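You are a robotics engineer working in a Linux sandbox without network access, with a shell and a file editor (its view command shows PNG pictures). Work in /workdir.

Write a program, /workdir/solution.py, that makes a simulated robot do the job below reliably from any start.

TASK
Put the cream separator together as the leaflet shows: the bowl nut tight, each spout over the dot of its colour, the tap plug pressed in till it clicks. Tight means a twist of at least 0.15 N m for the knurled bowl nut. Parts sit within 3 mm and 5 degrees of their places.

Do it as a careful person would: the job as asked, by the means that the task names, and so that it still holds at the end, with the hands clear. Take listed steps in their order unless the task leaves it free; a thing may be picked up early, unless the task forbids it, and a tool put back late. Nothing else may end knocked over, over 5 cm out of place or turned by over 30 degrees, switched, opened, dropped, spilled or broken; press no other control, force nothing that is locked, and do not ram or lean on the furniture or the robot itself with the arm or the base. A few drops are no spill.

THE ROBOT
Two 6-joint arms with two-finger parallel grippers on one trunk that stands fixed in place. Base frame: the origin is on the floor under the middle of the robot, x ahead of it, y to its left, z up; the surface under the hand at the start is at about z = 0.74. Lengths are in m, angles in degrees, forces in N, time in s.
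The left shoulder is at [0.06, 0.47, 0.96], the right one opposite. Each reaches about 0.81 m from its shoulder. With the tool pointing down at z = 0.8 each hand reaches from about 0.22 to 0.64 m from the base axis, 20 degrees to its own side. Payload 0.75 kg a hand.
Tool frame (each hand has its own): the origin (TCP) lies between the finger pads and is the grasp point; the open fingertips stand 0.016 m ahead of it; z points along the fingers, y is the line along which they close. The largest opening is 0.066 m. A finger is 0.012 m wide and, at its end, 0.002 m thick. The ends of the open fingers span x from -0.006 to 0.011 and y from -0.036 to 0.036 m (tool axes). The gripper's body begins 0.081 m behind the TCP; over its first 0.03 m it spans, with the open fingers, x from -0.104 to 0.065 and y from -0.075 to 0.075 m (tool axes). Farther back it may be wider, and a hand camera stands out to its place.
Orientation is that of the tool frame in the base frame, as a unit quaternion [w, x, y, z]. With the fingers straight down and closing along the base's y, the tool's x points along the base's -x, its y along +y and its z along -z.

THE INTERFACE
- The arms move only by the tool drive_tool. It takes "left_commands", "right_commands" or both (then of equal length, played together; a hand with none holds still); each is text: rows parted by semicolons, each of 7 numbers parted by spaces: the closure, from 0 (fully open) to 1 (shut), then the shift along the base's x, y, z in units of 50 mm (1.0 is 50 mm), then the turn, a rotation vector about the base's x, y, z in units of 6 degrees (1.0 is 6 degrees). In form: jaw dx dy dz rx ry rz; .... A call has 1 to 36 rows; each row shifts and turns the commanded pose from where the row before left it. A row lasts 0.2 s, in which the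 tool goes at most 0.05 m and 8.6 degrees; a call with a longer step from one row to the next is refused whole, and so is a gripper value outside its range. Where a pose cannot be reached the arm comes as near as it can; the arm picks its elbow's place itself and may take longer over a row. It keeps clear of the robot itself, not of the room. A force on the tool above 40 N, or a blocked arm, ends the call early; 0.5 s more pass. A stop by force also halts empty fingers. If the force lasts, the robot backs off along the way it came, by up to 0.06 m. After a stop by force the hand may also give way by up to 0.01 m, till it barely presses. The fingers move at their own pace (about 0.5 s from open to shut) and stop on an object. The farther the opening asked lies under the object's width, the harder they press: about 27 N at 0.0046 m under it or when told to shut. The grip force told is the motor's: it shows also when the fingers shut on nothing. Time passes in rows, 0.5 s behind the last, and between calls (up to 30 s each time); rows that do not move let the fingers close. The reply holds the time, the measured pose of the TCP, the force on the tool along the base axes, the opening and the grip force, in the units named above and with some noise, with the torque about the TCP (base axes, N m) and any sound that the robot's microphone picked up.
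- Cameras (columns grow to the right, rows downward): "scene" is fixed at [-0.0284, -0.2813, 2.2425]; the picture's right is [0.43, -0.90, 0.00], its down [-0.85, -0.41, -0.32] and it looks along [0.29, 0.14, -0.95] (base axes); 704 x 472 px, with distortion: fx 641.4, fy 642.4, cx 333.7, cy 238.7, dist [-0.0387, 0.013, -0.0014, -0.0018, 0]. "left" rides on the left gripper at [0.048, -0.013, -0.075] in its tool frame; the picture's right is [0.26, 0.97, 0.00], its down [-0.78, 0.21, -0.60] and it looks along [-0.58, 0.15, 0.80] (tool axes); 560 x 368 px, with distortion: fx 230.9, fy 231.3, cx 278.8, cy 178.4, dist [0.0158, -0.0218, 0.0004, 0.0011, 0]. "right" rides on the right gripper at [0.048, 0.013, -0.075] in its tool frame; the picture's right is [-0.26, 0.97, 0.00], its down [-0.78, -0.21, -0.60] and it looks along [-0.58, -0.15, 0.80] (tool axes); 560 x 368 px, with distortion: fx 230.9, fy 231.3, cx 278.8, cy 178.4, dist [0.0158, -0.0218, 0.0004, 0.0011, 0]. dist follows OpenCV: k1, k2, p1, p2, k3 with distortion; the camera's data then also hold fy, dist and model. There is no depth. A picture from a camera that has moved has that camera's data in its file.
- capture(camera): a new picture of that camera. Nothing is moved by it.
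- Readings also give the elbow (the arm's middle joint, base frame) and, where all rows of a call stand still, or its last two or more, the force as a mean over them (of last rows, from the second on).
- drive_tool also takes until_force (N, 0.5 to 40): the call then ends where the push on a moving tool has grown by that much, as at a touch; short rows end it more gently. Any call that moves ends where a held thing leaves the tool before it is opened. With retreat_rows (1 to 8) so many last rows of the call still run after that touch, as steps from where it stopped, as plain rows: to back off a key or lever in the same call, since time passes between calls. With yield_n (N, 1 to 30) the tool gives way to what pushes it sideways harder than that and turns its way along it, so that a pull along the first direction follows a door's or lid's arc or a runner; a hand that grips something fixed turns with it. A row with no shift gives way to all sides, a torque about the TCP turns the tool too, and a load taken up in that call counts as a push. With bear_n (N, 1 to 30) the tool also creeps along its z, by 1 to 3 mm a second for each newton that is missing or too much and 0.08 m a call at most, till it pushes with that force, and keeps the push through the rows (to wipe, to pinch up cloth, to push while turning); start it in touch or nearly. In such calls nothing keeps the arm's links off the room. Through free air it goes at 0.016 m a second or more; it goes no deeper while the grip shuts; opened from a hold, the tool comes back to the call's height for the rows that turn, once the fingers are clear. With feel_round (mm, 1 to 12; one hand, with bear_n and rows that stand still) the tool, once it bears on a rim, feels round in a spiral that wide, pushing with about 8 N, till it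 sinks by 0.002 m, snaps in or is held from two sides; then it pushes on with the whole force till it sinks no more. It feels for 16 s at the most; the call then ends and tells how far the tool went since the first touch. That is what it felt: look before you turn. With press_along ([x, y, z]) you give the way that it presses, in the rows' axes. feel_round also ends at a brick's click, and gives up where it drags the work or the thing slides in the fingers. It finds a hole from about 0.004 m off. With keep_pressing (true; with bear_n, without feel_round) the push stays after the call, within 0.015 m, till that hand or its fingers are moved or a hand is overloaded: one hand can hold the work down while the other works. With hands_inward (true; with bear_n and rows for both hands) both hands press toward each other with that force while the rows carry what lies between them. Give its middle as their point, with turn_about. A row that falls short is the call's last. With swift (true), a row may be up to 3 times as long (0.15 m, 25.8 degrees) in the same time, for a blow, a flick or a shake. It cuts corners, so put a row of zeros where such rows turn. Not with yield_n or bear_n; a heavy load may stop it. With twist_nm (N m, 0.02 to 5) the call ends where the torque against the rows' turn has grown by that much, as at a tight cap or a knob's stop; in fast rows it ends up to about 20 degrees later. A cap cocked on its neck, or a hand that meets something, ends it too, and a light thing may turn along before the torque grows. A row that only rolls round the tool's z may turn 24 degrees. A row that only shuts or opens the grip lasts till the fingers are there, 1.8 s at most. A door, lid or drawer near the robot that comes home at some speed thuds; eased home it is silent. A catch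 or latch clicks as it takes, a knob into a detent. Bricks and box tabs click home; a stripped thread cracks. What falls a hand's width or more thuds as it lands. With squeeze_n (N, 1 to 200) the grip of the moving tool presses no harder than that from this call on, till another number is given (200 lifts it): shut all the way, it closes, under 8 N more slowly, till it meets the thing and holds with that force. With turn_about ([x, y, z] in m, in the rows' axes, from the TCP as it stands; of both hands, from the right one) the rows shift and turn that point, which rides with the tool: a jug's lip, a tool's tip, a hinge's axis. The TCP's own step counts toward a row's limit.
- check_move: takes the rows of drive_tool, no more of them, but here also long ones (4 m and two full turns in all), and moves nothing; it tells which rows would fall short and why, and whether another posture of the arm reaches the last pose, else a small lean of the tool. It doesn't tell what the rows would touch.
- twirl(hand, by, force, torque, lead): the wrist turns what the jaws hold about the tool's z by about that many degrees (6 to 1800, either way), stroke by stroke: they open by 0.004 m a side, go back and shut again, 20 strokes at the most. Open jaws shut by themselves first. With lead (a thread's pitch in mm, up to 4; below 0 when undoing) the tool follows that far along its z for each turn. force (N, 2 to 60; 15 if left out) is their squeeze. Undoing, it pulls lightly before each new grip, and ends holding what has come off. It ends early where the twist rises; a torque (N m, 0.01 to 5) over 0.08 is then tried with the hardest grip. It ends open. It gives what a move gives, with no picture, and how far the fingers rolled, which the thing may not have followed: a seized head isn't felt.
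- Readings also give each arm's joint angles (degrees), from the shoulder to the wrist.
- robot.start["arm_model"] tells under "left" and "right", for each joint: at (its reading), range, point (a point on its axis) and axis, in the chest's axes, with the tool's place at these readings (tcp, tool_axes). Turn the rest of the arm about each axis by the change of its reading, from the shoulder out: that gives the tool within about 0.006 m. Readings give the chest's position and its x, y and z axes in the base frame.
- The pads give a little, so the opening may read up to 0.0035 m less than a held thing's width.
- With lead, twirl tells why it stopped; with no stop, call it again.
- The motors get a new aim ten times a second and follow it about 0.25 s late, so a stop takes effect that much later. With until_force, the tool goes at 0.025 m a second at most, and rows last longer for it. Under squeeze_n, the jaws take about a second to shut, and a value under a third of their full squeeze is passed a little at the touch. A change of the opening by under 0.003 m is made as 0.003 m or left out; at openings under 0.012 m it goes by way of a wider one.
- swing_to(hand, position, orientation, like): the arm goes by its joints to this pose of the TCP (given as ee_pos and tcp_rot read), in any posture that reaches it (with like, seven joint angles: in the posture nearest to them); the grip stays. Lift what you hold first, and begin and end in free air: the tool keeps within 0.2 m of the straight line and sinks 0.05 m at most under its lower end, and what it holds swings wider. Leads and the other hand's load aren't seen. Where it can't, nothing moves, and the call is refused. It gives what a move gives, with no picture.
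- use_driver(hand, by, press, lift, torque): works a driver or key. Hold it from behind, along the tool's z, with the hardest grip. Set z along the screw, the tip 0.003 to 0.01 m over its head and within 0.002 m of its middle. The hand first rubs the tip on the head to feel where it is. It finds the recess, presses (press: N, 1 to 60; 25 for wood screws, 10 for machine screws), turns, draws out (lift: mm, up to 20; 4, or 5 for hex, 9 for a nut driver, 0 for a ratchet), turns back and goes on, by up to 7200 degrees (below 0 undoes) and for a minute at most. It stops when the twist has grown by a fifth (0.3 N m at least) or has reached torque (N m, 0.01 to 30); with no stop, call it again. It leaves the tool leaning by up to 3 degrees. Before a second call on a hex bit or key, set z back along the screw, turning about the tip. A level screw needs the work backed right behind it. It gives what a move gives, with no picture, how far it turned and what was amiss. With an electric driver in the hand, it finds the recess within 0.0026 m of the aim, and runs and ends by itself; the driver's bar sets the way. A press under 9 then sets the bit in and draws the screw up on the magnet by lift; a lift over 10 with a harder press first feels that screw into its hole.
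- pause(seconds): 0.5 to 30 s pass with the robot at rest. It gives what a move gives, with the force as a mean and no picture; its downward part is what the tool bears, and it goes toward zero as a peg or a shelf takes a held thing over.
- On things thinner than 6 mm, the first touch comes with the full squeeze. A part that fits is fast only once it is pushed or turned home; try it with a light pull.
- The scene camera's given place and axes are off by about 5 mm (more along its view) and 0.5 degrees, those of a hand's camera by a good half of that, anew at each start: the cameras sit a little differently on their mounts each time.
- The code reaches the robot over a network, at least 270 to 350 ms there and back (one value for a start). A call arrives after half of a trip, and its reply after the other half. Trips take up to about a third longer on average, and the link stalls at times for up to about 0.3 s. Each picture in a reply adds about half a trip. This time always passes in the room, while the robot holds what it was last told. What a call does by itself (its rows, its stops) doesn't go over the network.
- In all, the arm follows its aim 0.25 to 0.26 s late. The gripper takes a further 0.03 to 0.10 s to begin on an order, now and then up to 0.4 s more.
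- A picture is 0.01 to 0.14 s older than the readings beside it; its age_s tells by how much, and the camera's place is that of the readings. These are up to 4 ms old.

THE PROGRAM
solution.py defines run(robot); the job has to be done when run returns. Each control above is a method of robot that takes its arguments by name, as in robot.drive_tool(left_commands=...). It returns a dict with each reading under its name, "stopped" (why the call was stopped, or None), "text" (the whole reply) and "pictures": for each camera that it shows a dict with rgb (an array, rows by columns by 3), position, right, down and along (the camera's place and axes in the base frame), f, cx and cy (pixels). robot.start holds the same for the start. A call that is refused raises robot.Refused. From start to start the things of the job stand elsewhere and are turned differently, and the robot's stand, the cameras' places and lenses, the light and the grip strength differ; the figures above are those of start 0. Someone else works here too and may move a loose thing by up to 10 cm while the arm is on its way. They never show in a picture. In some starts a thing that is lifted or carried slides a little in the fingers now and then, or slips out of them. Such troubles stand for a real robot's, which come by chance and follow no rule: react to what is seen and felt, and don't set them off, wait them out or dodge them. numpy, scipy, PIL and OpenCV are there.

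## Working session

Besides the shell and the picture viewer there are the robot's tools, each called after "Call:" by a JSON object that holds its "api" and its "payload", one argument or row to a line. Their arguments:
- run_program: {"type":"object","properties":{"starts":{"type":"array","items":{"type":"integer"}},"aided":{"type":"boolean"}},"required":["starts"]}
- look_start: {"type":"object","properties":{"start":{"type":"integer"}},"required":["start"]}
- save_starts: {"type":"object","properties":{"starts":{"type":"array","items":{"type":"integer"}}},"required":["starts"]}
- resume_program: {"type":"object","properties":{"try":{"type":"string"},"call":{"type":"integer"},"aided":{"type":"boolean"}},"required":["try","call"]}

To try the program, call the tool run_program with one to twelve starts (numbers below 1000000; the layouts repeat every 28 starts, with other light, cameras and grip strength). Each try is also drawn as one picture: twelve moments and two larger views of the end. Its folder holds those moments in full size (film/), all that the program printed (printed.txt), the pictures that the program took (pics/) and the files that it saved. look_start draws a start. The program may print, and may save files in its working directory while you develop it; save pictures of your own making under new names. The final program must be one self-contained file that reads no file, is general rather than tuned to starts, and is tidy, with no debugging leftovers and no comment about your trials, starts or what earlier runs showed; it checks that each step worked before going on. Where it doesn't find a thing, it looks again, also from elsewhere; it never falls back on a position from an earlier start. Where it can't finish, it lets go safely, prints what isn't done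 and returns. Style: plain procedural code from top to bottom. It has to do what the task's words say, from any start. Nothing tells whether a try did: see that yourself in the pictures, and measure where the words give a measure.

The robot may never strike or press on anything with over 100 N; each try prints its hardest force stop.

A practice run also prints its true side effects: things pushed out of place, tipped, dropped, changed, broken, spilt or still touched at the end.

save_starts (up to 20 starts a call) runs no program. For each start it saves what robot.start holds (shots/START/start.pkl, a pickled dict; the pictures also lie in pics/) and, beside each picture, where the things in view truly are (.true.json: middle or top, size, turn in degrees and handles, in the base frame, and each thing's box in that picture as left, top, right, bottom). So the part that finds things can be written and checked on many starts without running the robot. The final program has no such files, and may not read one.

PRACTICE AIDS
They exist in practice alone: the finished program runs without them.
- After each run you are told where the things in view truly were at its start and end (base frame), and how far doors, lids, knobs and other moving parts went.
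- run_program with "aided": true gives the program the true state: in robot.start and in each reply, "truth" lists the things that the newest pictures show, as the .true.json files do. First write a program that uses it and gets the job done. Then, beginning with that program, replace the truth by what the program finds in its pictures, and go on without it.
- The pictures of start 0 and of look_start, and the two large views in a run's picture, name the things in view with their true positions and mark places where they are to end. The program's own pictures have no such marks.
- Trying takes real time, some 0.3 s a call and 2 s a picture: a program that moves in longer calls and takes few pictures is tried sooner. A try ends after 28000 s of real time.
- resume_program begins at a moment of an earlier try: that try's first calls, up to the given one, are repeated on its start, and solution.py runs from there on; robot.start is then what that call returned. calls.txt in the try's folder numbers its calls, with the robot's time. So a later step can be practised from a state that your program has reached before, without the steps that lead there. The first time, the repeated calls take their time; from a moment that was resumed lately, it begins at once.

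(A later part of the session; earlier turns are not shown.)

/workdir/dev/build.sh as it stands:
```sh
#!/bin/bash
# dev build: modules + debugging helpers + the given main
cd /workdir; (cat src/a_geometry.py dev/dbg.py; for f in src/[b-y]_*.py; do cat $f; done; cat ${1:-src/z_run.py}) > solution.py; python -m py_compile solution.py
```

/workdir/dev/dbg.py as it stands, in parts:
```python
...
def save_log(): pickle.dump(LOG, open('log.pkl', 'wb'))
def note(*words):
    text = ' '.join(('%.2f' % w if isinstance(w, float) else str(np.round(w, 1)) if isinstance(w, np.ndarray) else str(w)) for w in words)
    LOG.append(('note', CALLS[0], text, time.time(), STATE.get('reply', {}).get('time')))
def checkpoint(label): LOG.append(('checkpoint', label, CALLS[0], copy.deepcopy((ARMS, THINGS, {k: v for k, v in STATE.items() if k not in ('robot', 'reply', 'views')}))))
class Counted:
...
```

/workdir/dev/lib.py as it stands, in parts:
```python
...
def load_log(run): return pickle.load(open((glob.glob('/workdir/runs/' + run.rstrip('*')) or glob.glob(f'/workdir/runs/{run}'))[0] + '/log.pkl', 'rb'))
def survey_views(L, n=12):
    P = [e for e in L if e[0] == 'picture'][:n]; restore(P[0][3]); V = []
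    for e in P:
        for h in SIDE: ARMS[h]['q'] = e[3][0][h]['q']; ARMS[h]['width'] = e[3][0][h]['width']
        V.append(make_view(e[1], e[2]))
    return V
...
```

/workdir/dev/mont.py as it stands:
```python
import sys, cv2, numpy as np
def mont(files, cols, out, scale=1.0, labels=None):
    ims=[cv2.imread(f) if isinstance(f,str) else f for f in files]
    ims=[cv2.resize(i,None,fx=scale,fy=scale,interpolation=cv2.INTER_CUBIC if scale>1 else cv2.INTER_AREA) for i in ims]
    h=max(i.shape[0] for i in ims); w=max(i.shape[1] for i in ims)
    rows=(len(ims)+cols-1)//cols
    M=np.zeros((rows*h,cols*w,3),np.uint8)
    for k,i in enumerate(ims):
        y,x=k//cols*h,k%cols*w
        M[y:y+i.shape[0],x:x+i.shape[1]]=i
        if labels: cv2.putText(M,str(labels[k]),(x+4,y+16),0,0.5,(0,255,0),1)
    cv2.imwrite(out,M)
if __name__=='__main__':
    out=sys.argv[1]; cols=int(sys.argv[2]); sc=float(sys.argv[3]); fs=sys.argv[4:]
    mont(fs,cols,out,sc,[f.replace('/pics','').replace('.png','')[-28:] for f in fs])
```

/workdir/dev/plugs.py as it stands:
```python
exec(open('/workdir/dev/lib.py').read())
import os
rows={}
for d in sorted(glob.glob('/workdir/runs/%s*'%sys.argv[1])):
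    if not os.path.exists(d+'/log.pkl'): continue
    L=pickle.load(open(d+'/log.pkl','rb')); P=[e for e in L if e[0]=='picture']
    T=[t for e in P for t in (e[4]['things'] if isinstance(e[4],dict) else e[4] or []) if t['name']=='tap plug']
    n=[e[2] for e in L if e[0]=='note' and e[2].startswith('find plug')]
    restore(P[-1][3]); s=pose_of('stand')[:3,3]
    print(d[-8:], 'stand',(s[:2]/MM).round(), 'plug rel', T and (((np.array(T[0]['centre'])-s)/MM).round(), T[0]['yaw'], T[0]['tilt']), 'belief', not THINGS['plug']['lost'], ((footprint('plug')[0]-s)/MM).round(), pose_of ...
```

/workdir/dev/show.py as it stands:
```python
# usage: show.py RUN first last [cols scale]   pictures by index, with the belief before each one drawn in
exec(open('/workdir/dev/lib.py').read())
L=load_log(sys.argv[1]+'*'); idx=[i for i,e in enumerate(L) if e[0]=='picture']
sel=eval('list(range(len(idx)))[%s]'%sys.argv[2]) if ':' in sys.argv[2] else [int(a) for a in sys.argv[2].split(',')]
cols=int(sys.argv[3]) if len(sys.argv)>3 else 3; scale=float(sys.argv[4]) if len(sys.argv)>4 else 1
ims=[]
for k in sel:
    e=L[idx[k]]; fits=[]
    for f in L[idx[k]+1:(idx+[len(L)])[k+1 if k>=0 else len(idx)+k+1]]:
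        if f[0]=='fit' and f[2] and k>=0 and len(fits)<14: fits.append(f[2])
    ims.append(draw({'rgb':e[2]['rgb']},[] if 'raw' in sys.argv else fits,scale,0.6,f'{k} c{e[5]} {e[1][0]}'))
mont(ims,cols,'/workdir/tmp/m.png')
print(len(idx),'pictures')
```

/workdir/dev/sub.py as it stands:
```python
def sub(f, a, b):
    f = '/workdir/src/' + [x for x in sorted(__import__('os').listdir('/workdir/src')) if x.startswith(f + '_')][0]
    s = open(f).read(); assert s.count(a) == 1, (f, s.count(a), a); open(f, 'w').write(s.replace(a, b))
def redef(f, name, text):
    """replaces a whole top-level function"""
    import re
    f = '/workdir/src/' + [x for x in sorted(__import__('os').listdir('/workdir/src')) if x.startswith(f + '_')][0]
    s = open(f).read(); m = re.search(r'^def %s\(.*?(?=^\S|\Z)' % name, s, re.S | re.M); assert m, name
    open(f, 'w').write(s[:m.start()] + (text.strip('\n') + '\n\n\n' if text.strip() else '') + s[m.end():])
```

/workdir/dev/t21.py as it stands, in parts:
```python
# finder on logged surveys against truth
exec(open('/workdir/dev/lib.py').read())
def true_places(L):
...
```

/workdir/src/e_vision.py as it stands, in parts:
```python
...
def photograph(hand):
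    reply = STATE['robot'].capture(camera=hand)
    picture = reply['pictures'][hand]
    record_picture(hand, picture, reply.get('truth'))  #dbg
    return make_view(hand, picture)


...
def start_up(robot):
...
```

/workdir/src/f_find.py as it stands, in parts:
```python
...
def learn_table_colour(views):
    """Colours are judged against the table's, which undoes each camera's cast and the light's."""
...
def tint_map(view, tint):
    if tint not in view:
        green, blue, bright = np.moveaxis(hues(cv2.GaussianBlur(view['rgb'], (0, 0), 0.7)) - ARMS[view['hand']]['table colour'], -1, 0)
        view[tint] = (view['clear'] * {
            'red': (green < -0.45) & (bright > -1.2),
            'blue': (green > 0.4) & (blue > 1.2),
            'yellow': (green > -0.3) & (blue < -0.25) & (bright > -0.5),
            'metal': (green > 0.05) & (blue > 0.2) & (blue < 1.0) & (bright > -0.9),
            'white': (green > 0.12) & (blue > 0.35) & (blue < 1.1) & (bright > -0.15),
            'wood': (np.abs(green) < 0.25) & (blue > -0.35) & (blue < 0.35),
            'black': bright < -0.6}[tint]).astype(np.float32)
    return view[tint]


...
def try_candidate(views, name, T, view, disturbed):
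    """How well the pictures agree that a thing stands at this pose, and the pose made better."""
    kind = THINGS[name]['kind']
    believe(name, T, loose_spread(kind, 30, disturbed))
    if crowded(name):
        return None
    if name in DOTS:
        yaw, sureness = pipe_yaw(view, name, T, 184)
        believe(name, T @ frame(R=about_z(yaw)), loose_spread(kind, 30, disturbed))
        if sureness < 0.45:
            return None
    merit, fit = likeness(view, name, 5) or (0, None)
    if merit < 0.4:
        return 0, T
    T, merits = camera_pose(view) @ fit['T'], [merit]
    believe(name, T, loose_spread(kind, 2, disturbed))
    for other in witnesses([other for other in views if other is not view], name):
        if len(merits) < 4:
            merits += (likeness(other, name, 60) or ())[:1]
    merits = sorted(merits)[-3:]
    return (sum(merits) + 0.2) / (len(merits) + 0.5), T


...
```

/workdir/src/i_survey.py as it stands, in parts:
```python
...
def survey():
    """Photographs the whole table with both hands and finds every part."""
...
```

View /workdir/tmp/m.png

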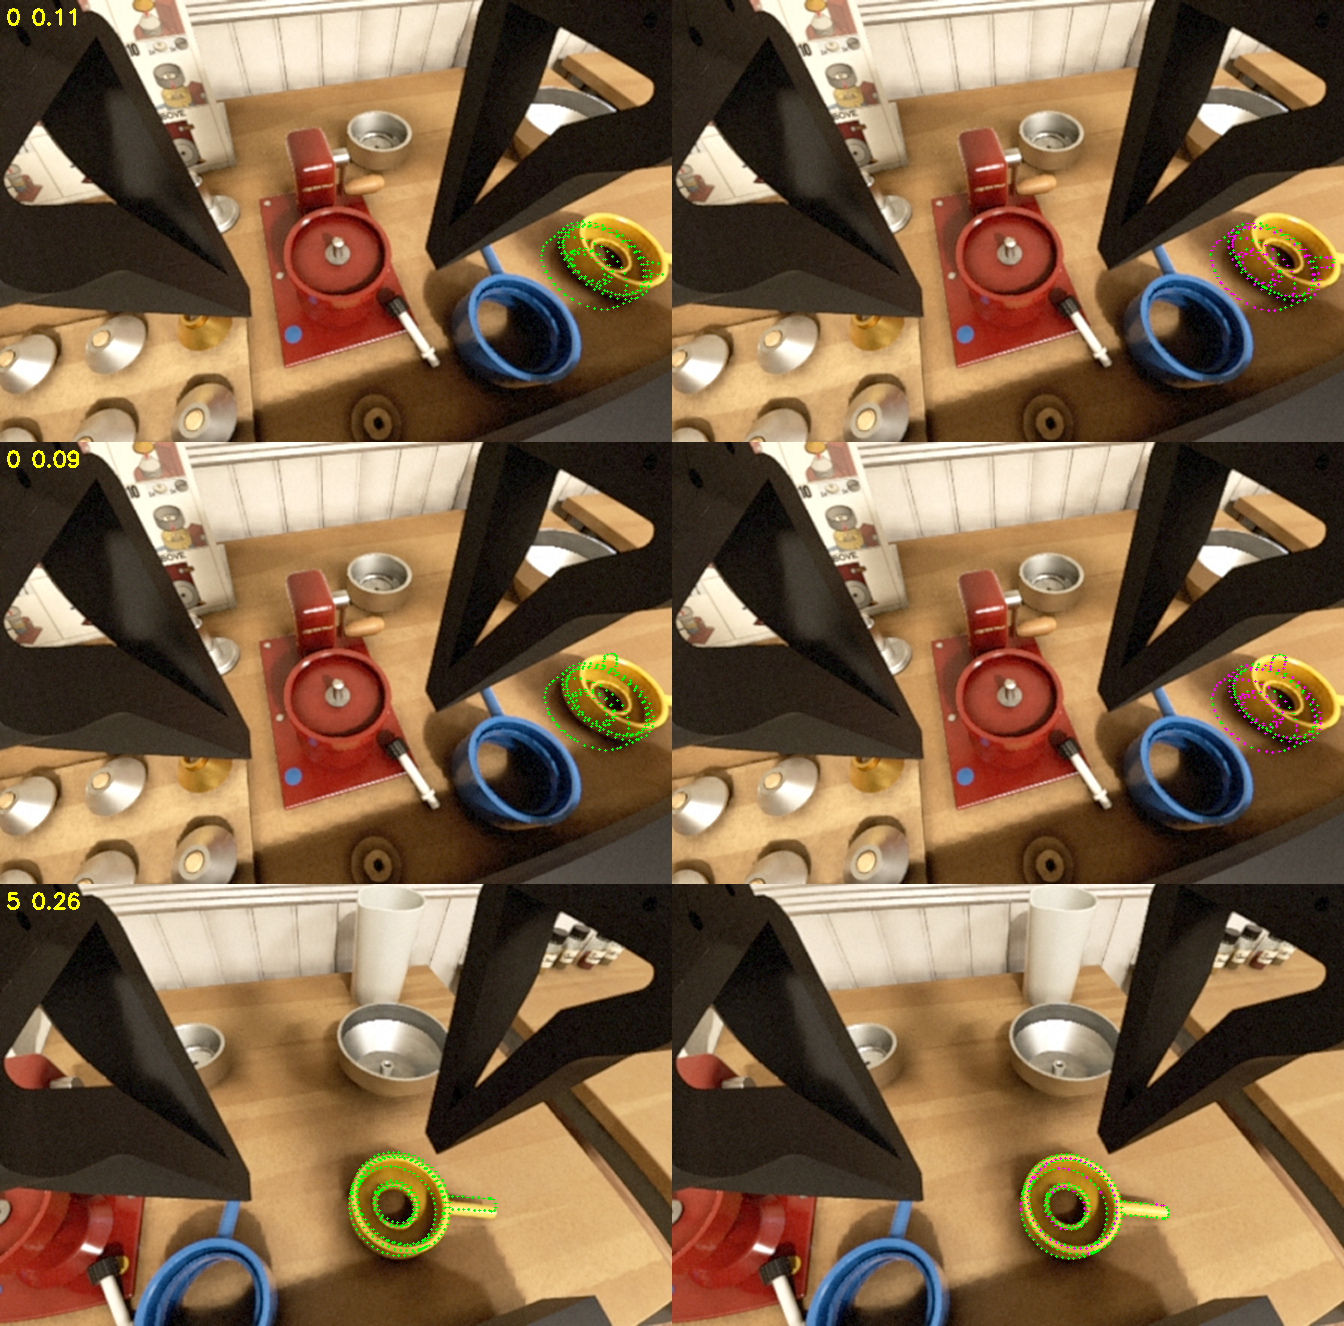

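```bash
cd /workdir && cat > tmp/e1.py <<'EOF'
import sys; sys.path.insert(0,'/workdir/dev')
from sub import *
sub('f',"(green > -0.3) & (blue < -0.25) & (bright > -0.5)","(green > -0.3) & (blue < 2.3 * np.maximum(green, 0) - 0.25) & (bright > -0.5)")
sub('f',"if sureness < 0.45:","if sureness < 0.35:")
EOF
python tmp/e1.py; cat > dev/t25.py <<'EOF'
exec(open('/workdir/dev/lib.py').read())
ims=[]
for run,i in (('018_start24',5),('018_start5',5),('018_start17',5),('018_start7',0),('018_start0',6),('018_start13',0)):
    L=load_log(run); V=survey_views(L); learn_table_colour(V)
    im=V[i]['rgb'][...,::-1].copy(); im[tint_map(V[i],'yellow')>0]=(255,0,255); ims.append(cv2.rotate(im,cv2.ROTATE_180))
mont(ims,3,'/workdir/tmp/m.png')
EOF
python dev/t25.py; (python dev/t21.py 018_start24 018_start5 > tmp/o1 & python dev/t21.py 018_start17 018_start7 > tmp/o2; wait); cat tmp/o1 tmp/o2 | cut -c1-330
```

```text
018_start24 34s stand 65, blue 59, yellow 60, ring 74, top disc 70, tank 70, chamber 64, d1 74, d2 71, d3 71, d4 73, d5 74, d6 69 f59, hood 76, base 66, float 72, nut 80, holder 74, plug 63
018_start5 41s stand 66, blue 57, yellow 62 f43, ring 71, top disc 72, tank 61 OFF10, chamber 61, d1 72, d2 71, d3 69 f53, d4 69 f52, d5 68 f52, d6 63 f52, hood 80, base 70, float 75, nut 82, holder 75, plug 51
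018_start17 42s stand 68, blue 62, yellow 65, ring 72, top disc 73, tank 71 OFF10, chamber 64, d1 70, d2 69 f51, d3 70 f46, d4 67 f47, d5 63 f45, d6 60 f44, hood 74, base 63, float 71, nut 73, holder 74, plug 50 LOST
018_start7 37s stand 56, blue 55, yellow 63, ring 65 f42, top disc 64 f43, tank 69, chamber 61, d1 72, d2 69 f48, d3 70 f47, d4 70 f50, d5 68 f55, d6 68 f50, hood 72, base 63, float 67 f54, nut 70, holder 44 LOST, plug 64
```

View /workdir/tmp/m.png

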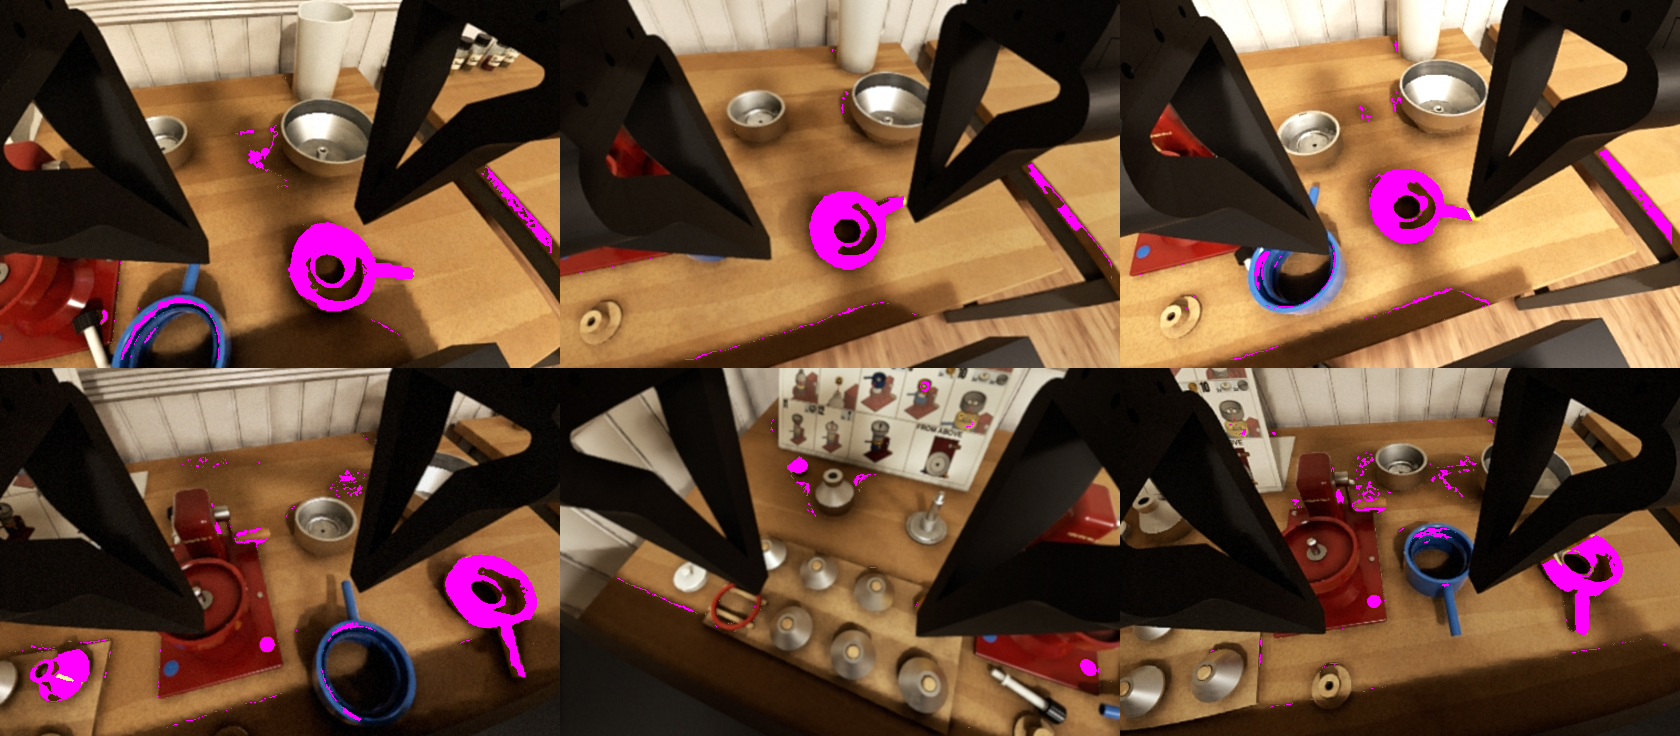

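```bash
cd /workdir && cat > tmp/e1.py <<'EOF'
import sys; sys.path.insert(0,'/workdir/dev')
from sub import *
sub('f',"2.3 * np.maximum(green, 0)","2.3 * np.clip(green, 0, 0.3)")
EOF
python tmp/e1.py; cat > dev/x8.py <<'EOF'
def run(robot):
    robot = Counted(robot)
    try:
        start_up(robot)
        survey()
        checkpoint('survey')
        photograph('left')
    except Exception as e:
        import traceback; note('CRASH', traceback.format_exc()); print(traceback.format_exc()[-600:])
    finally:
        save_log()
EOF
dev/build.sh dev/x8.py
```

```text
(no output)
```

Call:
{"api": "run_program", "payload": {
  "starts": [3,4,6,9,10,11,12,14,16,19,25,26],
  "aided": true
}}

```text
start 3: the program ran to its end; ended at 90 s after 29 calls; force stops 0; side effects: none; picture: runs/019_start3/film.png
truly, at the start (base frame, m): bowl base middle [0.504, 0.04, 0.783], turned 14.0 degrees; sealing ring middle [0.304, 0.325, 0.76], turned -92.0 degrees; cone disc middle [0.301, 0.235, 0.772], turned -92.0 degrees; cone disc middle [0.297, 0.146, 0.772], turned -92.0 degrees; cone disc middle [0.294, 0.056, 0.772], turned -92.0 degrees; cone disc middle [0.394, 0.322, 0.772], turned -92.0 degrees; cone disc middle [0.391, 0.232, 0.772], turned -92.0 degrees; cone disc middle [0.387, 0.142, 0.772], turned -92.0 degrees; brass top disc middle [0.384, 0.052, 0.777], turned -92.0 degrees; bowl hood middle [0.516, 0.172, 0.773], turned -8.0 degrees; skim milk spout middle [0.331, -0.268, 0.769], turned -15.0 degrees; cream spout middle [0.273, -0.475, 0.761], turned -113.0 degrees; float chamber middle [0.576, -0.302, 0.763], turned -47.0 degrees; milk float middle [0.519, 0.269, 0.753], turned 5.0 degrees; milk tank middle [0.513, -0.475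, 0.78], turned 2.0 degrees; knurled bowl nut middle [0.469, 0.368, 0.746], turned 89.0 degrees
truly, at the end (base frame, m): bowl base middle [0.504, 0.04, 0.783], turned 14.0 degrees; cone disc middle [0.301, 0.235, 0.772], turned -92.0 degrees; cone disc middle [0.297, 0.146, 0.772], turned -92.0 degrees; cone disc middle [0.294, 0.056, 0.772], turned -92.0 degrees; cone disc middle [0.391, 0.232, 0.772], turned -92.0 degrees; cone disc middle [0.387, 0.142, 0.772], turned -92.0 degrees; brass top disc middle [0.384, 0.052, 0.777], turned -92.0 degrees; bowl hood middle [0.516, 0.172, 0.773], turned -8.0 degrees; skim milk spout middle [0.331, -0.268, 0.769], turned -15.0 degrees; cream spout middle [0.273, -0.475, 0.761], turned -113.0 degrees; float chamber middle [0.576, -0.302, 0.763], turned -47.0 degrees; milk float middle [0.519, 0.269, 0.753], turned 5.0 degrees; milk tank middle [0.513, -0.475, 0.78], turned 2.0 degrees; knurled bowl nut middle [0.469, 0.368, 0.746], turned 89.0 degrees; tap plug middle [0.352, -0.036, 0.758], turned -28.0 degrees; draining board middle [0.344, 0.189, 0.763], turned -92.0 degrees

start 4: the program ran to its end; ended at 165 s after 39 calls; force stops 0; side effects: none; picture: runs/019_start4/film.png
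truly, at the start (base frame, m): bowl base middle [0.563, 0.347, 0.783], turned -167.0 degrees; sealing ring middle [0.291, 0.332, 0.76], turned -93.0 degrees; cone disc middle [0.286, 0.242, 0.772], turned -93.0 degrees; cone disc middle [0.282, 0.152, 0.772], turned -93.0 degrees; cone disc middle [0.277, 0.062, 0.772], turned -93.0 degrees; cone disc middle [0.381, 0.327, 0.772], turned -93.0 degrees; cone disc middle [0.376, 0.237, 0.772], turned -93.0 degrees; cone disc middle [0.372, 0.147, 0.772], turned -93.0 degrees; brass top disc middle [0.367, 0.058, 0.777], turned -93.0 degrees; bowl hood middle [0.532, 0.089, 0.773], turned -64.0 degrees; skim milk spout middle [0.331, -0.268, 0.769], turned -15.0 degrees; cream spout middle [0.315, -0.462, 0.761], turned -110.0 degrees; float chamber middle [0.511, -0.319, 0.763], turned -70.0 degrees; milk float middle [0.536, 0.248, 0.753], turned -83.0 degrees; milk tank middle [0.521, -0.553, 0.78], turned 145.0 degrees; knurled bowl nut middle [0.563, 0.173, 0.746], turned 99.0 degrees
truly, at the end (base frame, m): bowl base middle [0.563, 0.347, 0.783], turned -167.0 degrees; sealing ring middle [0.291, 0.332, 0.76], turned -93.0 degrees; cone disc middle [0.286, 0.242, 0.772], turned -93.0 degrees; cone disc middle [0.277, 0.062, 0.772], turned -93.0 degrees; cone disc middle [0.376, 0.237, 0.772], turned -93.0 degrees; cone disc middle [0.372, 0.147, 0.772], turned -93.0 degrees; brass top disc middle [0.367, 0.058, 0.777], turned -93.0 degrees; bowl hood middle [0.532, 0.089, 0.773], turned -64.0 degrees; skim milk spout middle [0.331, -0.268, 0.769], turned -15.0 degrees; cream spout middle [0.315, -0.462, 0.761], turned -110.0 degrees; float chamber middle [0.511, -0.319, 0.763], turned -70.0 degrees; milk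 float middle [0.536, 0.248, 0.753], turned -83.0 degrees; milk tank middle [0.521, -0.553, 0.78], turned 145.0 degrees; knurled bowl nut middle [0.563, 0.173, 0.746], turned 99.0 degrees; tap plug middle [0.643, -0.003, 0.75], turned 24.0 degrees; separator crank middle [0.53, -0.162, 0.792], turned to 0.0 degrees (shut 0.0, open 360.0)
truly, parts that move: separator crank turns from 0 (shut) to 360 (open) degrees: 0 at the start, 0 to 0 on the way, 0 at the end

start 6: the program ran to its end; ended at 77 s after 27 calls; force stops 0; side effects: none; picture: runs/019_start6/film.png
truly, at the start (base frame, m): bowl base middle [0.5, 0.087, 0.783], turned 22.0 degrees; sealing ring middle [0.282, 0.358, 0.76], turned -90.0 degrees; cone disc middle [0.283, 0.268, 0.772], turned -90.0 degrees; cone disc middle [0.284, 0.178, 0.772], turned -90.0 degrees; cone disc middle [0.284, 0.088, 0.772], turned -90.0 degrees; cone disc middle [0.372, 0.359, 0.772], turned -90.0 degrees; cone disc middle [0.373, 0.269, 0.772], turned -90.0 degrees; cone disc middle [0.374, 0.179, 0.772], turned -90.0 degrees; brass top disc middle [0.374, 0.089, 0.777], turned -90.0 degrees; bowl hood middle [0.562, 0.235, 0.773], turned -83.0 degrees; skim milk spout middle [0.356, -0.206, 0.769], turned 5.0 degrees; cream spout middle [0.279, -0.408, 0.761], turned -76.0 degrees; float chamber middle [0.625, -0.203, 0.763], turned 1.0 degrees; milk float middle [0.453, 0.506, 0.753], turned -143.0 degrees; milk tank middle [0.529, -0.426, 0.78], turned -69.0 degrees; knurled bowl nut middle [0.488, 0.221, 0.746], turned 2.0 degrees
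truly, at the end (base frame, m): bowl base middle [0.5, 0.087, 0.783], turned 22.0 degrees; sealing ring middle [0.282, 0.358, 0.76], turned -90.0 degrees; cone disc middle [0.283, 0.268, 0.772], turned -90.0 degrees; cone disc middle [0.284, 0.178, 0.772], turned -90.0 degrees; cone disc middle [0.284, 0.088, 0.772], turned -90.0 degrees; cone disc middle [0.372, 0.359, 0.772], turned -90.0 degrees; cone disc middle [0.373, 0.269, 0.772], turned -90.0 degrees; cone disc middle [0.374, 0.179, 0.772], turned -90.0 degrees; brass top disc middle [0.374, 0.089, 0.777], turned -90.0 degrees; bowl hood middle [0.562, 0.235, 0.773], turned -83.0 degrees; skim milk spout middle [0.356, -0.206, 0.769], turned 5.0 degrees; cream spout middle [0.279, -0.408, 0.761], turned -76.0 degrees; float chamber middle [0.625, -0.203, 0.763], turned 1.0 degrees; milk float middle [0.453, 0.506, 0.753], turned -143.0 degrees; milk tank middle [0.529, -0.426, 0.78], turned -69.0 degrees; knurled bowl nut middle [0.488, 0.221, 0.746], turned 2.0 degrees

start 9: the program ran to its end; ended at 78 s after 27 calls; force stops 0; side effects: none; picture: runs/019_start9/film.png
truly, at the start (base frame, m): bowl base middle [0.556, 0.081, 0.783], turned 172.0 degrees; sealing ring middle [0.341, 0.417, 0.76], turned -110.0 degrees; cone disc middle [0.311, 0.332, 0.772], turned -110.0 degrees; cone disc middle [0.281, 0.247, 0.772], turned -110.0 degrees; cone disc middle [0.251, 0.162, 0.772], turned -110.0 degrees; cone disc middle [0.426, 0.386, 0.772], turned -110.0 degrees; cone disc middle [0.396, 0.302, 0.772], turned -110.0 degrees; cone disc middle [0.366, 0.217, 0.772], turned -110.0 degrees; brass top disc middle [0.335, 0.132, 0.777], turned -110.0 degrees; bowl hood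 middle [0.538, 0.191, 0.773], turned 85.0 degrees; skim milk spout middle [0.362, -0.223, 0.769], turned -2.0 degrees; cream spout middle [0.292, -0.363, 0.761], turned 3.0 degrees; float chamber middle [0.664, -0.255, 0.763], turned 167.0 degrees; milk float middle [0.557, 0.418, 0.753], turned 165.0 degrees; milk tank middle [0.521, -0.501, 0.78], turned 92.0 degrees; knurled bowl nut middle [0.573, 0.323, 0.746], turned 117.0 degrees
truly, at the end (base frame, m): bowl base middle [0.556, 0.081, 0.783], turned 172.0 degrees; sealing ring middle [0.341, 0.417, 0.76], turned -110.0 degrees; cone disc middle [0.311, 0.332, 0.772], turned -110.0 degrees; cone disc middle [0.281, 0.247, 0.772], turned -110.0 degrees; cone disc middle [0.251, 0.162, 0.772], turned -110.0 degrees; cone disc middle [0.426, 0.386, 0.772], turned -110.0 degrees; cone disc middle [0.396, 0.302, 0.772], turned -110.0 degrees; cone disc middle [0.366, 0.217, 0.772], turned -110.0 degrees; brass top disc middle [0.335, 0.132, 0.777], turned -110.0 degrees; bowl hood middle [0.538, 0.191, 0.773], turned 85.0 degrees; skim milk spout middle [0.362, -0.223, 0.769], turned -2.0 degrees; cream spout middle [0.292, -0.363, 0.761], turned 3.0 degrees; float chamber middle [0.664, -0.255, 0.763], turned 167.0 degrees; milk float middle [0.557, 0.418, 0.753], turned 165.0 degrees; milk tank middle [0.521, -0.501, 0.78], turned 92.0 degrees; knurled bowl nut middle [0.573, 0.323, 0.746], turned 117.0 degrees

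start 10: the program ran to its end; ended at 76 s after 27 calls; force stops 0; side effects: none; picture: runs/019_start10/film.png
truly, at the start (base frame, m): bowl base middle [0.539, 0.072, 0.783], turned -109.0 degrees; sealing ring middle [0.278, 0.357, 0.76], turned -94.0 degrees; cone disc middle [0.272, 0.267, 0.772], turned -94.0 degrees; cone disc middle [0.267, 0.177, 0.772], turned -94.0 degrees; cone disc middle [0.261, 0.087, 0.772], turned -94.0 degrees; cone disc middle [0.368, 0.351, 0.772], turned -94.0 degrees; cone disc middle [0.362, 0.261, 0.772], turned -94.0 degrees; cone disc middle [0.357, 0.172, 0.772], turned -94.0 degrees; brass top disc middle [0.351, 0.082, 0.777], turned -94.0 degrees; bowl hood middle [0.482, 0.22, 0.773], turned -103.0 degrees; skim milk spout middle [0.339, -0.26, 0.769], turned 9.0 degrees; cream spout middle [0.314, -0.451, 0.761], turned -127.0 degrees; float chamber middle [0.566, -0.297, 0.763], turned -33.0 degrees; milk float middle [0.505, 0.343, 0.753], turned -166.0 degrees; milk tank middle [0.537, -0.529, 0.78], turned -21.0 degrees; knurled bowl nut middle [0.562, 0.169, 0.746], turned -26.0 degrees
truly, at the end (base frame, m): bowl base middle [0.539, 0.072, 0.783], turned -109.0 degrees; sealing ring middle [0.278, 0.357, 0.76], turned -94.0 degrees; cone disc middle [0.272, 0.267, 0.772], turned -94.0 degrees; cone disc middle [0.267, 0.177, 0.772], turned -94.0 degrees; cone disc middle [0.261, 0.087, 0.772], turned -94.0 degrees; cone disc middle [0.368, 0.351, 0.772], turned -94.0 degrees; cone disc middle [0.362, 0.261, 0.772], turned -94.0 degrees; cone disc middle [0.357, 0.172, 0.772], turned -94.0 degrees; brass top disc middle [0.351, 0.082, 0.777], turned -94.0 degrees; bowl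 hood middle [0.482, 0.22, 0.773], turned -103.0 degrees; skim milk spout middle [0.339, -0.26, 0.769], turned 9.0 degrees; cream spout middle [0.314, -0.451, 0.761], turned -127.0 degrees; float chamber middle [0.566, -0.297, 0.763], turned -33.0 degrees; milk float middle [0.505, 0.343, 0.753], turned -166.0 degrees; milk tank middle [0.537, -0.529, 0.78], turned -21.0 degrees; knurled bowl nut middle [0.562, 0.169, 0.746], turned -26.0 degrees

start 11: the program ran to its end; ended at 76 s after 27 calls; force stops 0; side effects: none; picture: runs/019_start11/film.png
truly, at the start (base frame, m): bowl base middle [0.482, 0.056, 0.783], turned 35.0 degrees; sealing ring middle [0.265, 0.351, 0.76], turned -97.0 degrees; cone disc middle [0.254, 0.261, 0.772], turned -97.0 degrees; cone disc middle [0.242, 0.172, 0.772], turned -97.0 degrees; cone disc middle [0.231, 0.083, 0.772], turned -97.0 degrees; cone disc middle [0.354, 0.339, 0.772], turned -97.0 degrees; cone disc middle [0.343, 0.25, 0.772], turned -97.0 degrees; cone disc middle [0.331, 0.161, 0.772], turned -97.0 degrees; brass top disc middle [0.32, 0.072, 0.777], turned -97.0 degrees; bowl hood middle [0.515, 0.449, 0.773], turned -6.0 degrees; skim milk spout middle [0.344, -0.279, 0.769], turned -19.0 degrees; cream spout middle [0.285, -0.48, 0.761], turned -122.0 degrees; float chamber middle [0.611, -0.258, 0.763], turned 177.0 degrees; milk float middle [0.493, 0.218, 0.753], turned -33.0 degrees; milk tank middle [0.531, -0.486, 0.78], turned -16.0 degrees; tap plug middle [0.324, -0.106, 0.754], turned 145.0 degrees
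truly, at the end (base frame, m): bowl base middle [0.482, 0.056, 0.783], turned 35.0 degrees; sealing ring middle [0.265, 0.351, 0.76], turned -97.0 degrees; cone disc middle [0.254, 0.261, 0.772], turned -97.0 degrees; cone disc middle [0.242, 0.172, 0.772], turned -97.0 degrees; cone disc middle [0.231, 0.083, 0.772], turned -97.0 degrees; cone disc middle [0.354, 0.339, 0.772], turned -97.0 degrees; cone disc middle [0.343, 0.25, 0.772], turned -97.0 degrees; cone disc middle [0.331, 0.161, 0.772], turned -97.0 degrees; brass top disc middle [0.32, 0.072, 0.777], turned -97.0 degrees; bowl hood middle [0.515, 0.449, 0.773], turned -6.0 degrees; skim milk spout middle [0.344, -0.279, 0.769], turned -19.0 degrees; cream spout middle [0.285, -0.48, 0.761], turned -122.0 degrees; float chamber middle [0.611, -0.258, 0.763], turned 177.0 degrees; milk float middle [0.493, 0.218, 0.753], turned -33.0 degrees; milk tank middle [0.531, -0.486, 0.78], turned -16.0 degrees; knurled bowl nut middle [0.592, 0.085, 0.746], turned -70.0 degrees

start 12: the program ran to its end; ended at 89 s after 29 calls; force stops 0; side effects: none; picture: runs/019_start12/film.png
truly, at the start (base frame, m): bowl base middle [0.5, 0.05, 0.783], turned -90.0 degrees; sealing ring middle [0.245, 0.319, 0.76], turned -87.0 degrees; cone disc middle [0.25, 0.229, 0.772], turned -87.0 degrees; cone disc middle [0.255, 0.139, 0.772], turned -87.0 degrees; cone disc middle [0.26, 0.049, 0.772], turned -87.0 degrees; cone disc middle [0.335, 0.324, 0.772], turned -87.0 degrees; cone disc middle [0.34, 0.234, 0.772], turned -87.0 degrees; cone disc middle [0.345, 0.144, 0.772], turned -87.0 degrees; brass top disc middle [0.35, 0.054, 0.777], turned -87.0 degrees; bowl hood middle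 [0.466, 0.166, 0.773], turned 131.0 degrees; skim milk spout middle [0.331, -0.268, 0.769], turned -15.0 degrees; cream spout middle [0.27, -0.456, 0.761], turned -110.0 degrees; float chamber middle [0.652, -0.225, 0.763], turned 112.0 degrees; milk float middle [0.575, 0.227, 0.753], turned -77.0 degrees; milk tank middle [0.493, -0.492, 0.78], turned 159.0 degrees; knurled bowl nut middle [0.477, 0.271, 0.746], turned -98.0 degrees
truly, at the end (base frame, m): bowl base middle [0.5, 0.05, 0.783], turned -90.0 degrees; sealing ring middle [0.245, 0.319, 0.76], turned -87.0 degrees; cone disc middle [0.25, 0.229, 0.772], turned -87.0 degrees; cone disc middle [0.255, 0.139, 0.772], turned -87.0 degrees; cone disc middle [0.26, 0.049, 0.772], turned -87.0 degrees; cone disc middle [0.335, 0.324, 0.772], turned -87.0 degrees; cone disc middle [0.34, 0.234, 0.772], turned -87.0 degrees; cone disc middle [0.345, 0.144, 0.772], turned -87.0 degrees; brass top disc middle [0.35, 0.054, 0.777], turned -87.0 degrees; bowl hood middle [0.466, 0.166, 0.773], turned 131.0 degrees; skim milk spout middle [0.331, -0.268, 0.769], turned -15.0 degrees; cream spout middle [0.27, -0.456, 0.761], turned -110.0 degrees; float chamber middle [0.652, -0.225, 0.763], turned 112.0 degrees; milk float middle [0.575, 0.227, 0.753], turned -77.0 degrees; milk tank middle [0.493, -0.492, 0.78], turned 159.0 degrees; knurled bowl nut middle [0.477, 0.271, 0.746], turned -98.0 degrees

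start 14: the program ran to its end; ended at 76 s after 27 calls; force stops 0; side effects: none; picture: runs/019_start14/film.png
truly, at the start (base frame, m): bowl base middle [0.567, 0.137, 0.783], turned 114.0 degrees; sealing ring middle [0.242, 0.404, 0.76], turned -78.0 degrees; cone disc middle [0.26, 0.316, 0.772], turned -78.0 degrees; cone disc middle [0.279, 0.227, 0.772], turned -78.0 degrees; cone disc middle [0.297, 0.139, 0.772], turned -78.0 degrees; cone disc middle [0.33, 0.422, 0.772], turned -78.0 degrees; cone disc middle [0.348, 0.334, 0.772], turned -78.0 degrees; cone disc middle [0.367, 0.246, 0.772], turned -78.0 degrees; brass top disc middle [0.385, 0.158, 0.777], turned -78.0 degrees; bowl hood middle [0.581, 0.294, 0.773], turned -95.0 degrees; skim milk spout middle [0.331, -0.168, 0.769], turned -15.0 degrees; cream spout middle [0.297, -0.371, 0.761], turned -79.0 degrees; float chamber middle [0.615, -0.17, 0.763], turned 119.0 degrees; milk float middle [0.555, 0.42, 0.753], turned -29.0 degrees; milk tank middle [0.5, -0.429, 0.78], turned 60.0 degrees; knurled bowl nut middle [0.337, 0.507, 0.746], turned -152.0 degrees
truly, at the end (base frame, m): bowl base middle [0.567, 0.137, 0.783], turned 114.0 degrees; sealing ring middle [0.242, 0.404, 0.76], turned -78.0 degrees; cone disc middle [0.26, 0.316, 0.772], turned -78.0 degrees; cone disc middle [0.279, 0.227, 0.772], turned -78.0 degrees; cone disc middle [0.297, 0.139, 0.772], turned -78.0 degrees; cone disc middle [0.33, 0.422, 0.772], turned -78.0 degrees; cone disc middle [0.348, 0.334, 0.772], turned -78.0 degrees; cone disc middle [0.367, 0.246, 0.772], turned -78.0 degrees; brass top disc middle [0.385, 0.158, 0.777], turned -78.0 degrees; bowl hood middle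 [0.581, 0.294, 0.773], turned -95.0 degrees; skim milk spout middle [0.331, -0.168, 0.769], turned -15.0 degrees; cream spout middle [0.297, -0.371, 0.761], turned -79.0 degrees; float chamber middle [0.615, -0.17, 0.763], turned 119.0 degrees; milk float middle [0.555, 0.42, 0.753], turned -29.0 degrees; milk tank middle [0.5, -0.429, 0.78], turned 60.0 degrees; knurled bowl nut middle [0.337, 0.507, 0.746], turned -152.0 degrees

start 16: the program ran to its end; ended at 76 s after 27 calls; force stops 0; side effects: none; picture: runs/019_start16/film.png
truly, at the start (base frame, m): bowl base middle [0.556, 0.093, 0.783], turned -103.0 degrees; sealing ring middle [0.286, 0.377, 0.76], turned -86.0 degrees; cone disc middle [0.292, 0.288, 0.772], turned -86.0 degrees; cone disc middle [0.298, 0.198, 0.772], turned -86.0 degrees; cone disc middle [0.304, 0.108, 0.772], turned -86.0 degrees; cone disc middle [0.376, 0.383, 0.772], turned -86.0 degrees; cone disc middle [0.382, 0.294, 0.772], turned -86.0 degrees; cone disc middle [0.388, 0.204, 0.772], turned -86.0 degrees; brass top disc middle [0.394, 0.114, 0.777], turned -86.0 degrees; bowl hood middle [0.511, 0.38, 0.773], turned -109.0 degrees; skim milk spout middle [0.381, -0.218, 0.769], turned -15.0 degrees; cream spout middle [0.417, -0.415, 0.761], turned -97.0 degrees; float chamber middle [0.572, -0.251, 0.763], turned -22.0 degrees; milk float middle [0.512, 0.243, 0.753], turned 54.0 degrees; milk tank middle [0.62, -0.517, 0.78], turned 158.0 degrees; knurled bowl nut middle [0.616, 0.244, 0.746], turned 136.0 degrees
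truly, at the end (base frame, m): bowl base middle [0.556, 0.093, 0.783], turned -103.0 degrees; sealing ring middle [0.286, 0.377, 0.76], turned -86.0 degrees; cone disc middle [0.292, 0.288, 0.772], turned -86.0 degrees; cone disc middle [0.298, 0.198, 0.772], turned -86.0 degrees; cone disc middle [0.304, 0.108, 0.772], turned -86.0 degrees; cone disc middle [0.376, 0.383, 0.772], turned -86.0 degrees; cone disc middle [0.382, 0.294, 0.772], turned -86.0 degrees; cone disc middle [0.388, 0.204, 0.772], turned -86.0 degrees; brass top disc middle [0.394, 0.114, 0.777], turned -86.0 degrees; bowl hood middle [0.511, 0.38, 0.773], turned -109.0 degrees; skim milk spout middle [0.381, -0.218, 0.769], turned -15.0 degrees; cream spout middle [0.417, -0.415, 0.761], turned -97.0 degrees; float chamber middle [0.572, -0.251, 0.763], turned -22.0 degrees; milk float middle [0.512, 0.243, 0.753], turned 54.0 degrees; milk tank middle [0.62, -0.517, 0.78], turned 158.0 degrees; knurled bowl nut middle [0.616, 0.244, 0.746], turned 136.0 degrees

start 19: the program ran to its end; ended at 77 s after 27 calls; force stops 0; side effects: none; picture: runs/019_start19/film.png
truly, at the start (base frame, m): bowl base middle [0.496, 0.097, 0.783], turned 10.0 degrees; sealing ring middle [0.269, 0.364, 0.76], turned -92.0 degrees; cone disc middle [0.266, 0.274, 0.772], turned -92.0 degrees; cone disc middle [0.262, 0.184, 0.772], turned -92.0 degrees; cone disc middle [0.259, 0.095, 0.772], turned -92.0 degrees; cone disc middle [0.359, 0.361, 0.772], turned -92.0 degrees; cone disc middle [0.356, 0.271, 0.772], turned -92.0 degrees; cone disc middle [0.352, 0.181, 0.772], turned -92.0 degrees; brass top disc middle [0.349, 0.091, 0.777], turned -92.0 degrees; bowl hood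 middle [0.48, 0.277, 0.773], turned 177.0 degrees; skim milk spout middle [0.322, -0.203, 0.769], turned 177.0 degrees; cream spout middle [0.283, -0.388, 0.761], turned -92.0 degrees; float chamber middle [0.549, -0.258, 0.763], turned 142.0 degrees; milk float middle [0.523, 0.374, 0.753], turned 18.0 degrees; milk tank middle [0.492, -0.473, 0.78], turned -142.0 degrees; knurled bowl nut middle [0.306, 0.48, 0.746], turned 164.0 degrees
truly, at the end (base frame, m): bowl base middle [0.496, 0.097, 0.783], turned 10.0 degrees; sealing ring middle [0.269, 0.364, 0.76], turned -92.0 degrees; cone disc middle [0.266, 0.274, 0.772], turned -92.0 degrees; cone disc middle [0.262, 0.184, 0.772], turned -92.0 degrees; cone disc middle [0.259, 0.095, 0.772], turned -92.0 degrees; cone disc middle [0.359, 0.361, 0.772], turned -92.0 degrees; cone disc middle [0.356, 0.271, 0.772], turned -92.0 degrees; cone disc middle [0.352, 0.181, 0.772], turned -92.0 degrees; brass top disc middle [0.349, 0.091, 0.777], turned -92.0 degrees; bowl hood middle [0.48, 0.277, 0.773], turned 177.0 degrees; skim milk spout middle [0.322, -0.203, 0.769], turned 177.0 degrees; cream spout middle [0.283, -0.388, 0.761], turned -92.0 degrees; float chamber middle [0.549, -0.258, 0.763], turned 142.0 degrees; milk float middle [0.523, 0.374, 0.753], turned 18.0 degrees; milk tank middle [0.492, -0.473, 0.78], turned -142.0 degrees; knurled bowl nut middle [0.306, 0.48, 0.746], turned 164.0 degrees

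start 25: the program ran to its end; ended at 76 s after 27 calls; force stops 0; side effects: none; picture: runs/019_start25/film.png
truly, at the start (base frame, m): bowl base middle [0.493, 0.042, 0.783], turned -89.0 degrees; sealing ring middle [0.259, 0.331, 0.76], turned -81.0 degrees; cone disc middle [0.274, 0.243, 0.772], turned -81.0 degrees; cone disc middle [0.289, 0.154, 0.772], turned -81.0 degrees; cone disc middle [0.303, 0.065, 0.772], turned -81.0 degrees; cone disc middle [0.348, 0.346, 0.772], turned -81.0 degrees; cone disc middle [0.363, 0.257, 0.772], turned -81.0 degrees; cone disc middle [0.378, 0.168, 0.772], turned -81.0 degrees; brass top disc middle [0.392, 0.08, 0.777], turned -81.0 degrees; bowl hood middle [0.497, 0.152, 0.773], turned 177.0 degrees; skim milk spout middle [0.281, -0.268, 0.769], turned -15.0 degrees; cream spout middle [0.278, -0.461, 0.761], turned -72.0 degrees; float chamber middle [0.611, -0.213, 0.763], turned -82.0 degrees; milk float middle [0.504, 0.358, 0.753], turned 57.0 degrees; milk tank middle [0.472, -0.48, 0.78], turned -170.0 degrees; knurled bowl nut middle [0.484, 0.248, 0.746], turned -82.0 degrees
truly, at the end (base frame, m): bowl base middle [0.493, 0.042, 0.783], turned -89.0 degrees; sealing ring middle [0.259, 0.331, 0.76], turned -81.0 degrees; cone disc middle [0.274, 0.243, 0.772], turned -81.0 degrees; cone disc middle [0.289, 0.154, 0.772], turned -81.0 degrees; cone disc middle [0.303, 0.065, 0.772], turned -81.0 degrees; cone disc middle [0.348, 0.346, 0.772], turned -81.0 degrees; cone disc middle [0.363, 0.257, 0.772], turned -81.0 degrees; cone disc middle [0.378, 0.168, 0.772], turned -81.0 degrees; brass top disc middle [0.392, 0.08, 0.777], turned -81.0 degrees; bowl hood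 middle [0.497, 0.152, 0.773], turned 177.0 degrees; skim milk spout middle [0.281, -0.268, 0.769], turned -15.0 degrees; cream spout middle [0.278, -0.461, 0.761], turned -72.0 degrees; float chamber middle [0.611, -0.213, 0.763], turned -82.0 degrees; milk float middle [0.504, 0.358, 0.753], turned 57.0 degrees; milk tank middle [0.472, -0.48, 0.78], turned -170.0 degrees; knurled bowl nut middle [0.484, 0.248, 0.746], turned -82.0 degrees

start 26: the program ran to its end; ended at 244 s after 48 calls; force stops 0; side effects: none; picture: runs/019_start26/film.png
truly, at the start (base frame, m): bowl base middle [0.59, 0.101, 0.783], turned 91.0 degrees; sealing ring middle [0.309, 0.37, 0.76], turned -91.0 degrees; cone disc middle [0.308, 0.28, 0.772], turned -91.0 degrees; cone disc middle [0.306, 0.19, 0.772], turned -91.0 degrees; cone disc middle [0.305, 0.1, 0.772], turned -91.0 degrees; cone disc middle [0.399, 0.369, 0.772], turned -91.0 degrees; cone disc middle [0.398, 0.279, 0.772], turned -91.0 degrees; cone disc middle [0.396, 0.189, 0.772], turned -91.0 degrees; brass top disc middle [0.395, 0.099, 0.777], turned -91.0 degrees; bowl hood middle [0.606, 0.244, 0.773], turned -91.0 degrees; skim milk spout middle [0.376, -0.188, 0.769], turned 107.0 degrees; cream spout middle [0.385, -0.444, 0.761], turned -71.0 degrees; float chamber middle [0.549, -0.263, 0.763], turned -28.0 degrees; milk float middle [0.541, 0.362, 0.753], turned 128.0 degrees; milk tank middle [0.575, -0.463, 0.78], turned 5.0 degrees; knurled bowl nut middle [0.531, 0.227, 0.746], turned -141.0 degrees
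truly, at the end (base frame, m): bowl base middle [0.59, 0.101, 0.783], turned 91.0 degrees; sealing ring middle [0.309, 0.37, 0.76], turned -91.0 degrees; cone disc middle [0.308, 0.28, 0.772], turned -91.0 degrees; cone disc middle [0.306, 0.19, 0.772], turned -91.0 degrees; cone disc middle [0.305, 0.1, 0.772], turned -91.0 degrees; cone disc middle [0.399, 0.369, 0.772], turned -91.0 degrees; cone disc middle [0.398, 0.279, 0.772], turned -91.0 degrees; cone disc middle [0.396, 0.189, 0.772], turned -91.0 degrees; brass top disc middle [0.395, 0.099, 0.777], turned -91.0 degrees; bowl hood middle [0.606, 0.244, 0.773], turned -91.0 degrees; skim milk spout middle [0.376, -0.188, 0.769], turned 107.0 degrees; cream spout middle [0.385, -0.444, 0.761], turned -71.0 degrees; float chamber middle [0.549, -0.263, 0.763], turned -28.0 degrees; milk float middle [0.541, 0.362, 0.753], turned 128.0 degrees; milk tank middle [0.575, -0.463, 0.78], turned 5.0 degrees; knurled bowl nut middle [0.531, 0.227, 0.746], turned -141.0 degrees
Traceback (most recent call last):
  File "solution.py", line 1862, in run
    survey()
    ~~~~~~^^
  File "solution.py", line 1404, in survey
    demand(search(name, views), 'the %s is nowhere to be seen' % name)
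    ~~~~~~^^^^^^^^^^^^^^^^^^^^^^^^^^^^^^^^^^^^^^^^^^^^^^^^^^^^^^^^^^^^
  File "solution.py", line 172, in demand
    raise RuntimeError(trouble)
RuntimeError: the plug is nowhere to be seen
```

```bash
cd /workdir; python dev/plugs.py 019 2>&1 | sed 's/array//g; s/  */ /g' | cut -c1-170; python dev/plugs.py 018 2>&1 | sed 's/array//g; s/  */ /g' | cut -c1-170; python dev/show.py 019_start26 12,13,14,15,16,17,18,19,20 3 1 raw
```

```text
_start10 stand [ 410. -108.] plug rel [] belief True [-84. -30. 9.] [0.37 0.92 0.13]
_start11 stand [403. -95.] plug rel (([-79., -11., 16.]), 145.0, 93) belief True [-81. -7. 14.] [-0.8 -0.59 -0.08]
_start12 stand [ 407. -106.] plug rel (([75., 74., 13.]), 115.0, 79) belief True [74. 71. 18.] [-0.62 -0.71 0.32]
_start14 stand [410. -1.] plug rel (([ 56., -173., 9.]), -49.0, 85) belief True [ 63. -175. 8.] [0.35 0.93 0.01]
_start16 stand [460. -50.] plug rel (([ 96., -85., 11.]), -46.0, 93) belief True [104. -84. 9.] [-0.69 -0.72 -0.13]
_start19 stand [409. -51.] plug rel [] belief True [ 29. -267. 11.] [0.32 0.94 0.12]
_start25 stand [360. -99.] plug rel (([ 97., -99., 35.]), 0.0, 90) belief True [ 103. -100. 22.] [0.14 0.99 0.03]
_start26 stand [458. -52.] plug rel [] belief False [-28. 52. 36.] [0. 0. 1.]
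9_start3 stand [ 404. -100.] plug rel [] belief True [-54. 64. 14.] [-0.88 0.47 0.05]
9_start4 stand [ 404. -103.] plug rel (([239., 100., 13.]), 24.0, 85) belief True [244. 97. 8.] [-0.5 0.86 0.09]
9_start6 stand [409. -53.] plug rel (([-123., -12., 10.]), 161.0, 85) belief True [-121. -15. 10.] [0.73 0.67 0.11]
9_start9 stand [404. -52.] plug rel [] belief True [-121. 61. 5.] [-0.02 -1. 0.08]
8_start0 stand [ 399. -102.] plug rel [] belief True [-101. 16. 9.] [-0.32 -0.95 0.06]
_start13 stand [411. -56.] plug rel [] belief True [241. -14. 9.] [0.42 0.91 0.06]
_start15 stand [ 351. -102.] plug rel (([-77., -15., 14.]), 106.0, 76) belief True [-81. -17. 10.] [ 0.33 -0.94 0.07]
_start17 stand [ 452. -153.] plug rel (([-115., -90., 10.]), 116.0, 85) belief True [-120. -92. 11.] [0.94 0.34 0.09]
_start18 stand [404. 100.] plug rel [] belief True [-120. 43. 9.] [-0.06 1. 0.07]
8_start2 stand [457. -46.] plug rel (([ 64., -211., 10.]), -72.0, 85) belief True [ 69. -207. 9.] [-0.98 0.19 0.06]
_start23 stand [ 505. -102.] plug rel (([-162., 82., 10.]), -80.0, 85) belief True [-162. 80. 10.] [1. 0.04 0.09]
_start24 stand [ 360. -149.] plug rel (([-82., -68., 14.]), -163.0, 76) belief True [-76. -68. 12.] [0.94 0.32 0.14]
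_start27 stand [ 403. -153.] plug rel [] belief True [-132. 54. 10.] [ 0.89 -0.45 0.08]
8_start5 stand [ 452. -155.] plug rel [] belief False [-262. 637. 9.] [ 0.98 -0.17 0.07]
8_start7 stand [361. -50.] plug rel (([200., 62., 10.]), -114.0, 85) belief True [209. 62. 8.] [1. 0.07 0.04]
8_start8 stand [ 461. -158.] plug rel (([-131., -52., 10.]), 180.0, 85) belief True [-127. -58. 9.] [0.51 0.86 0.07]
22 pictures
```

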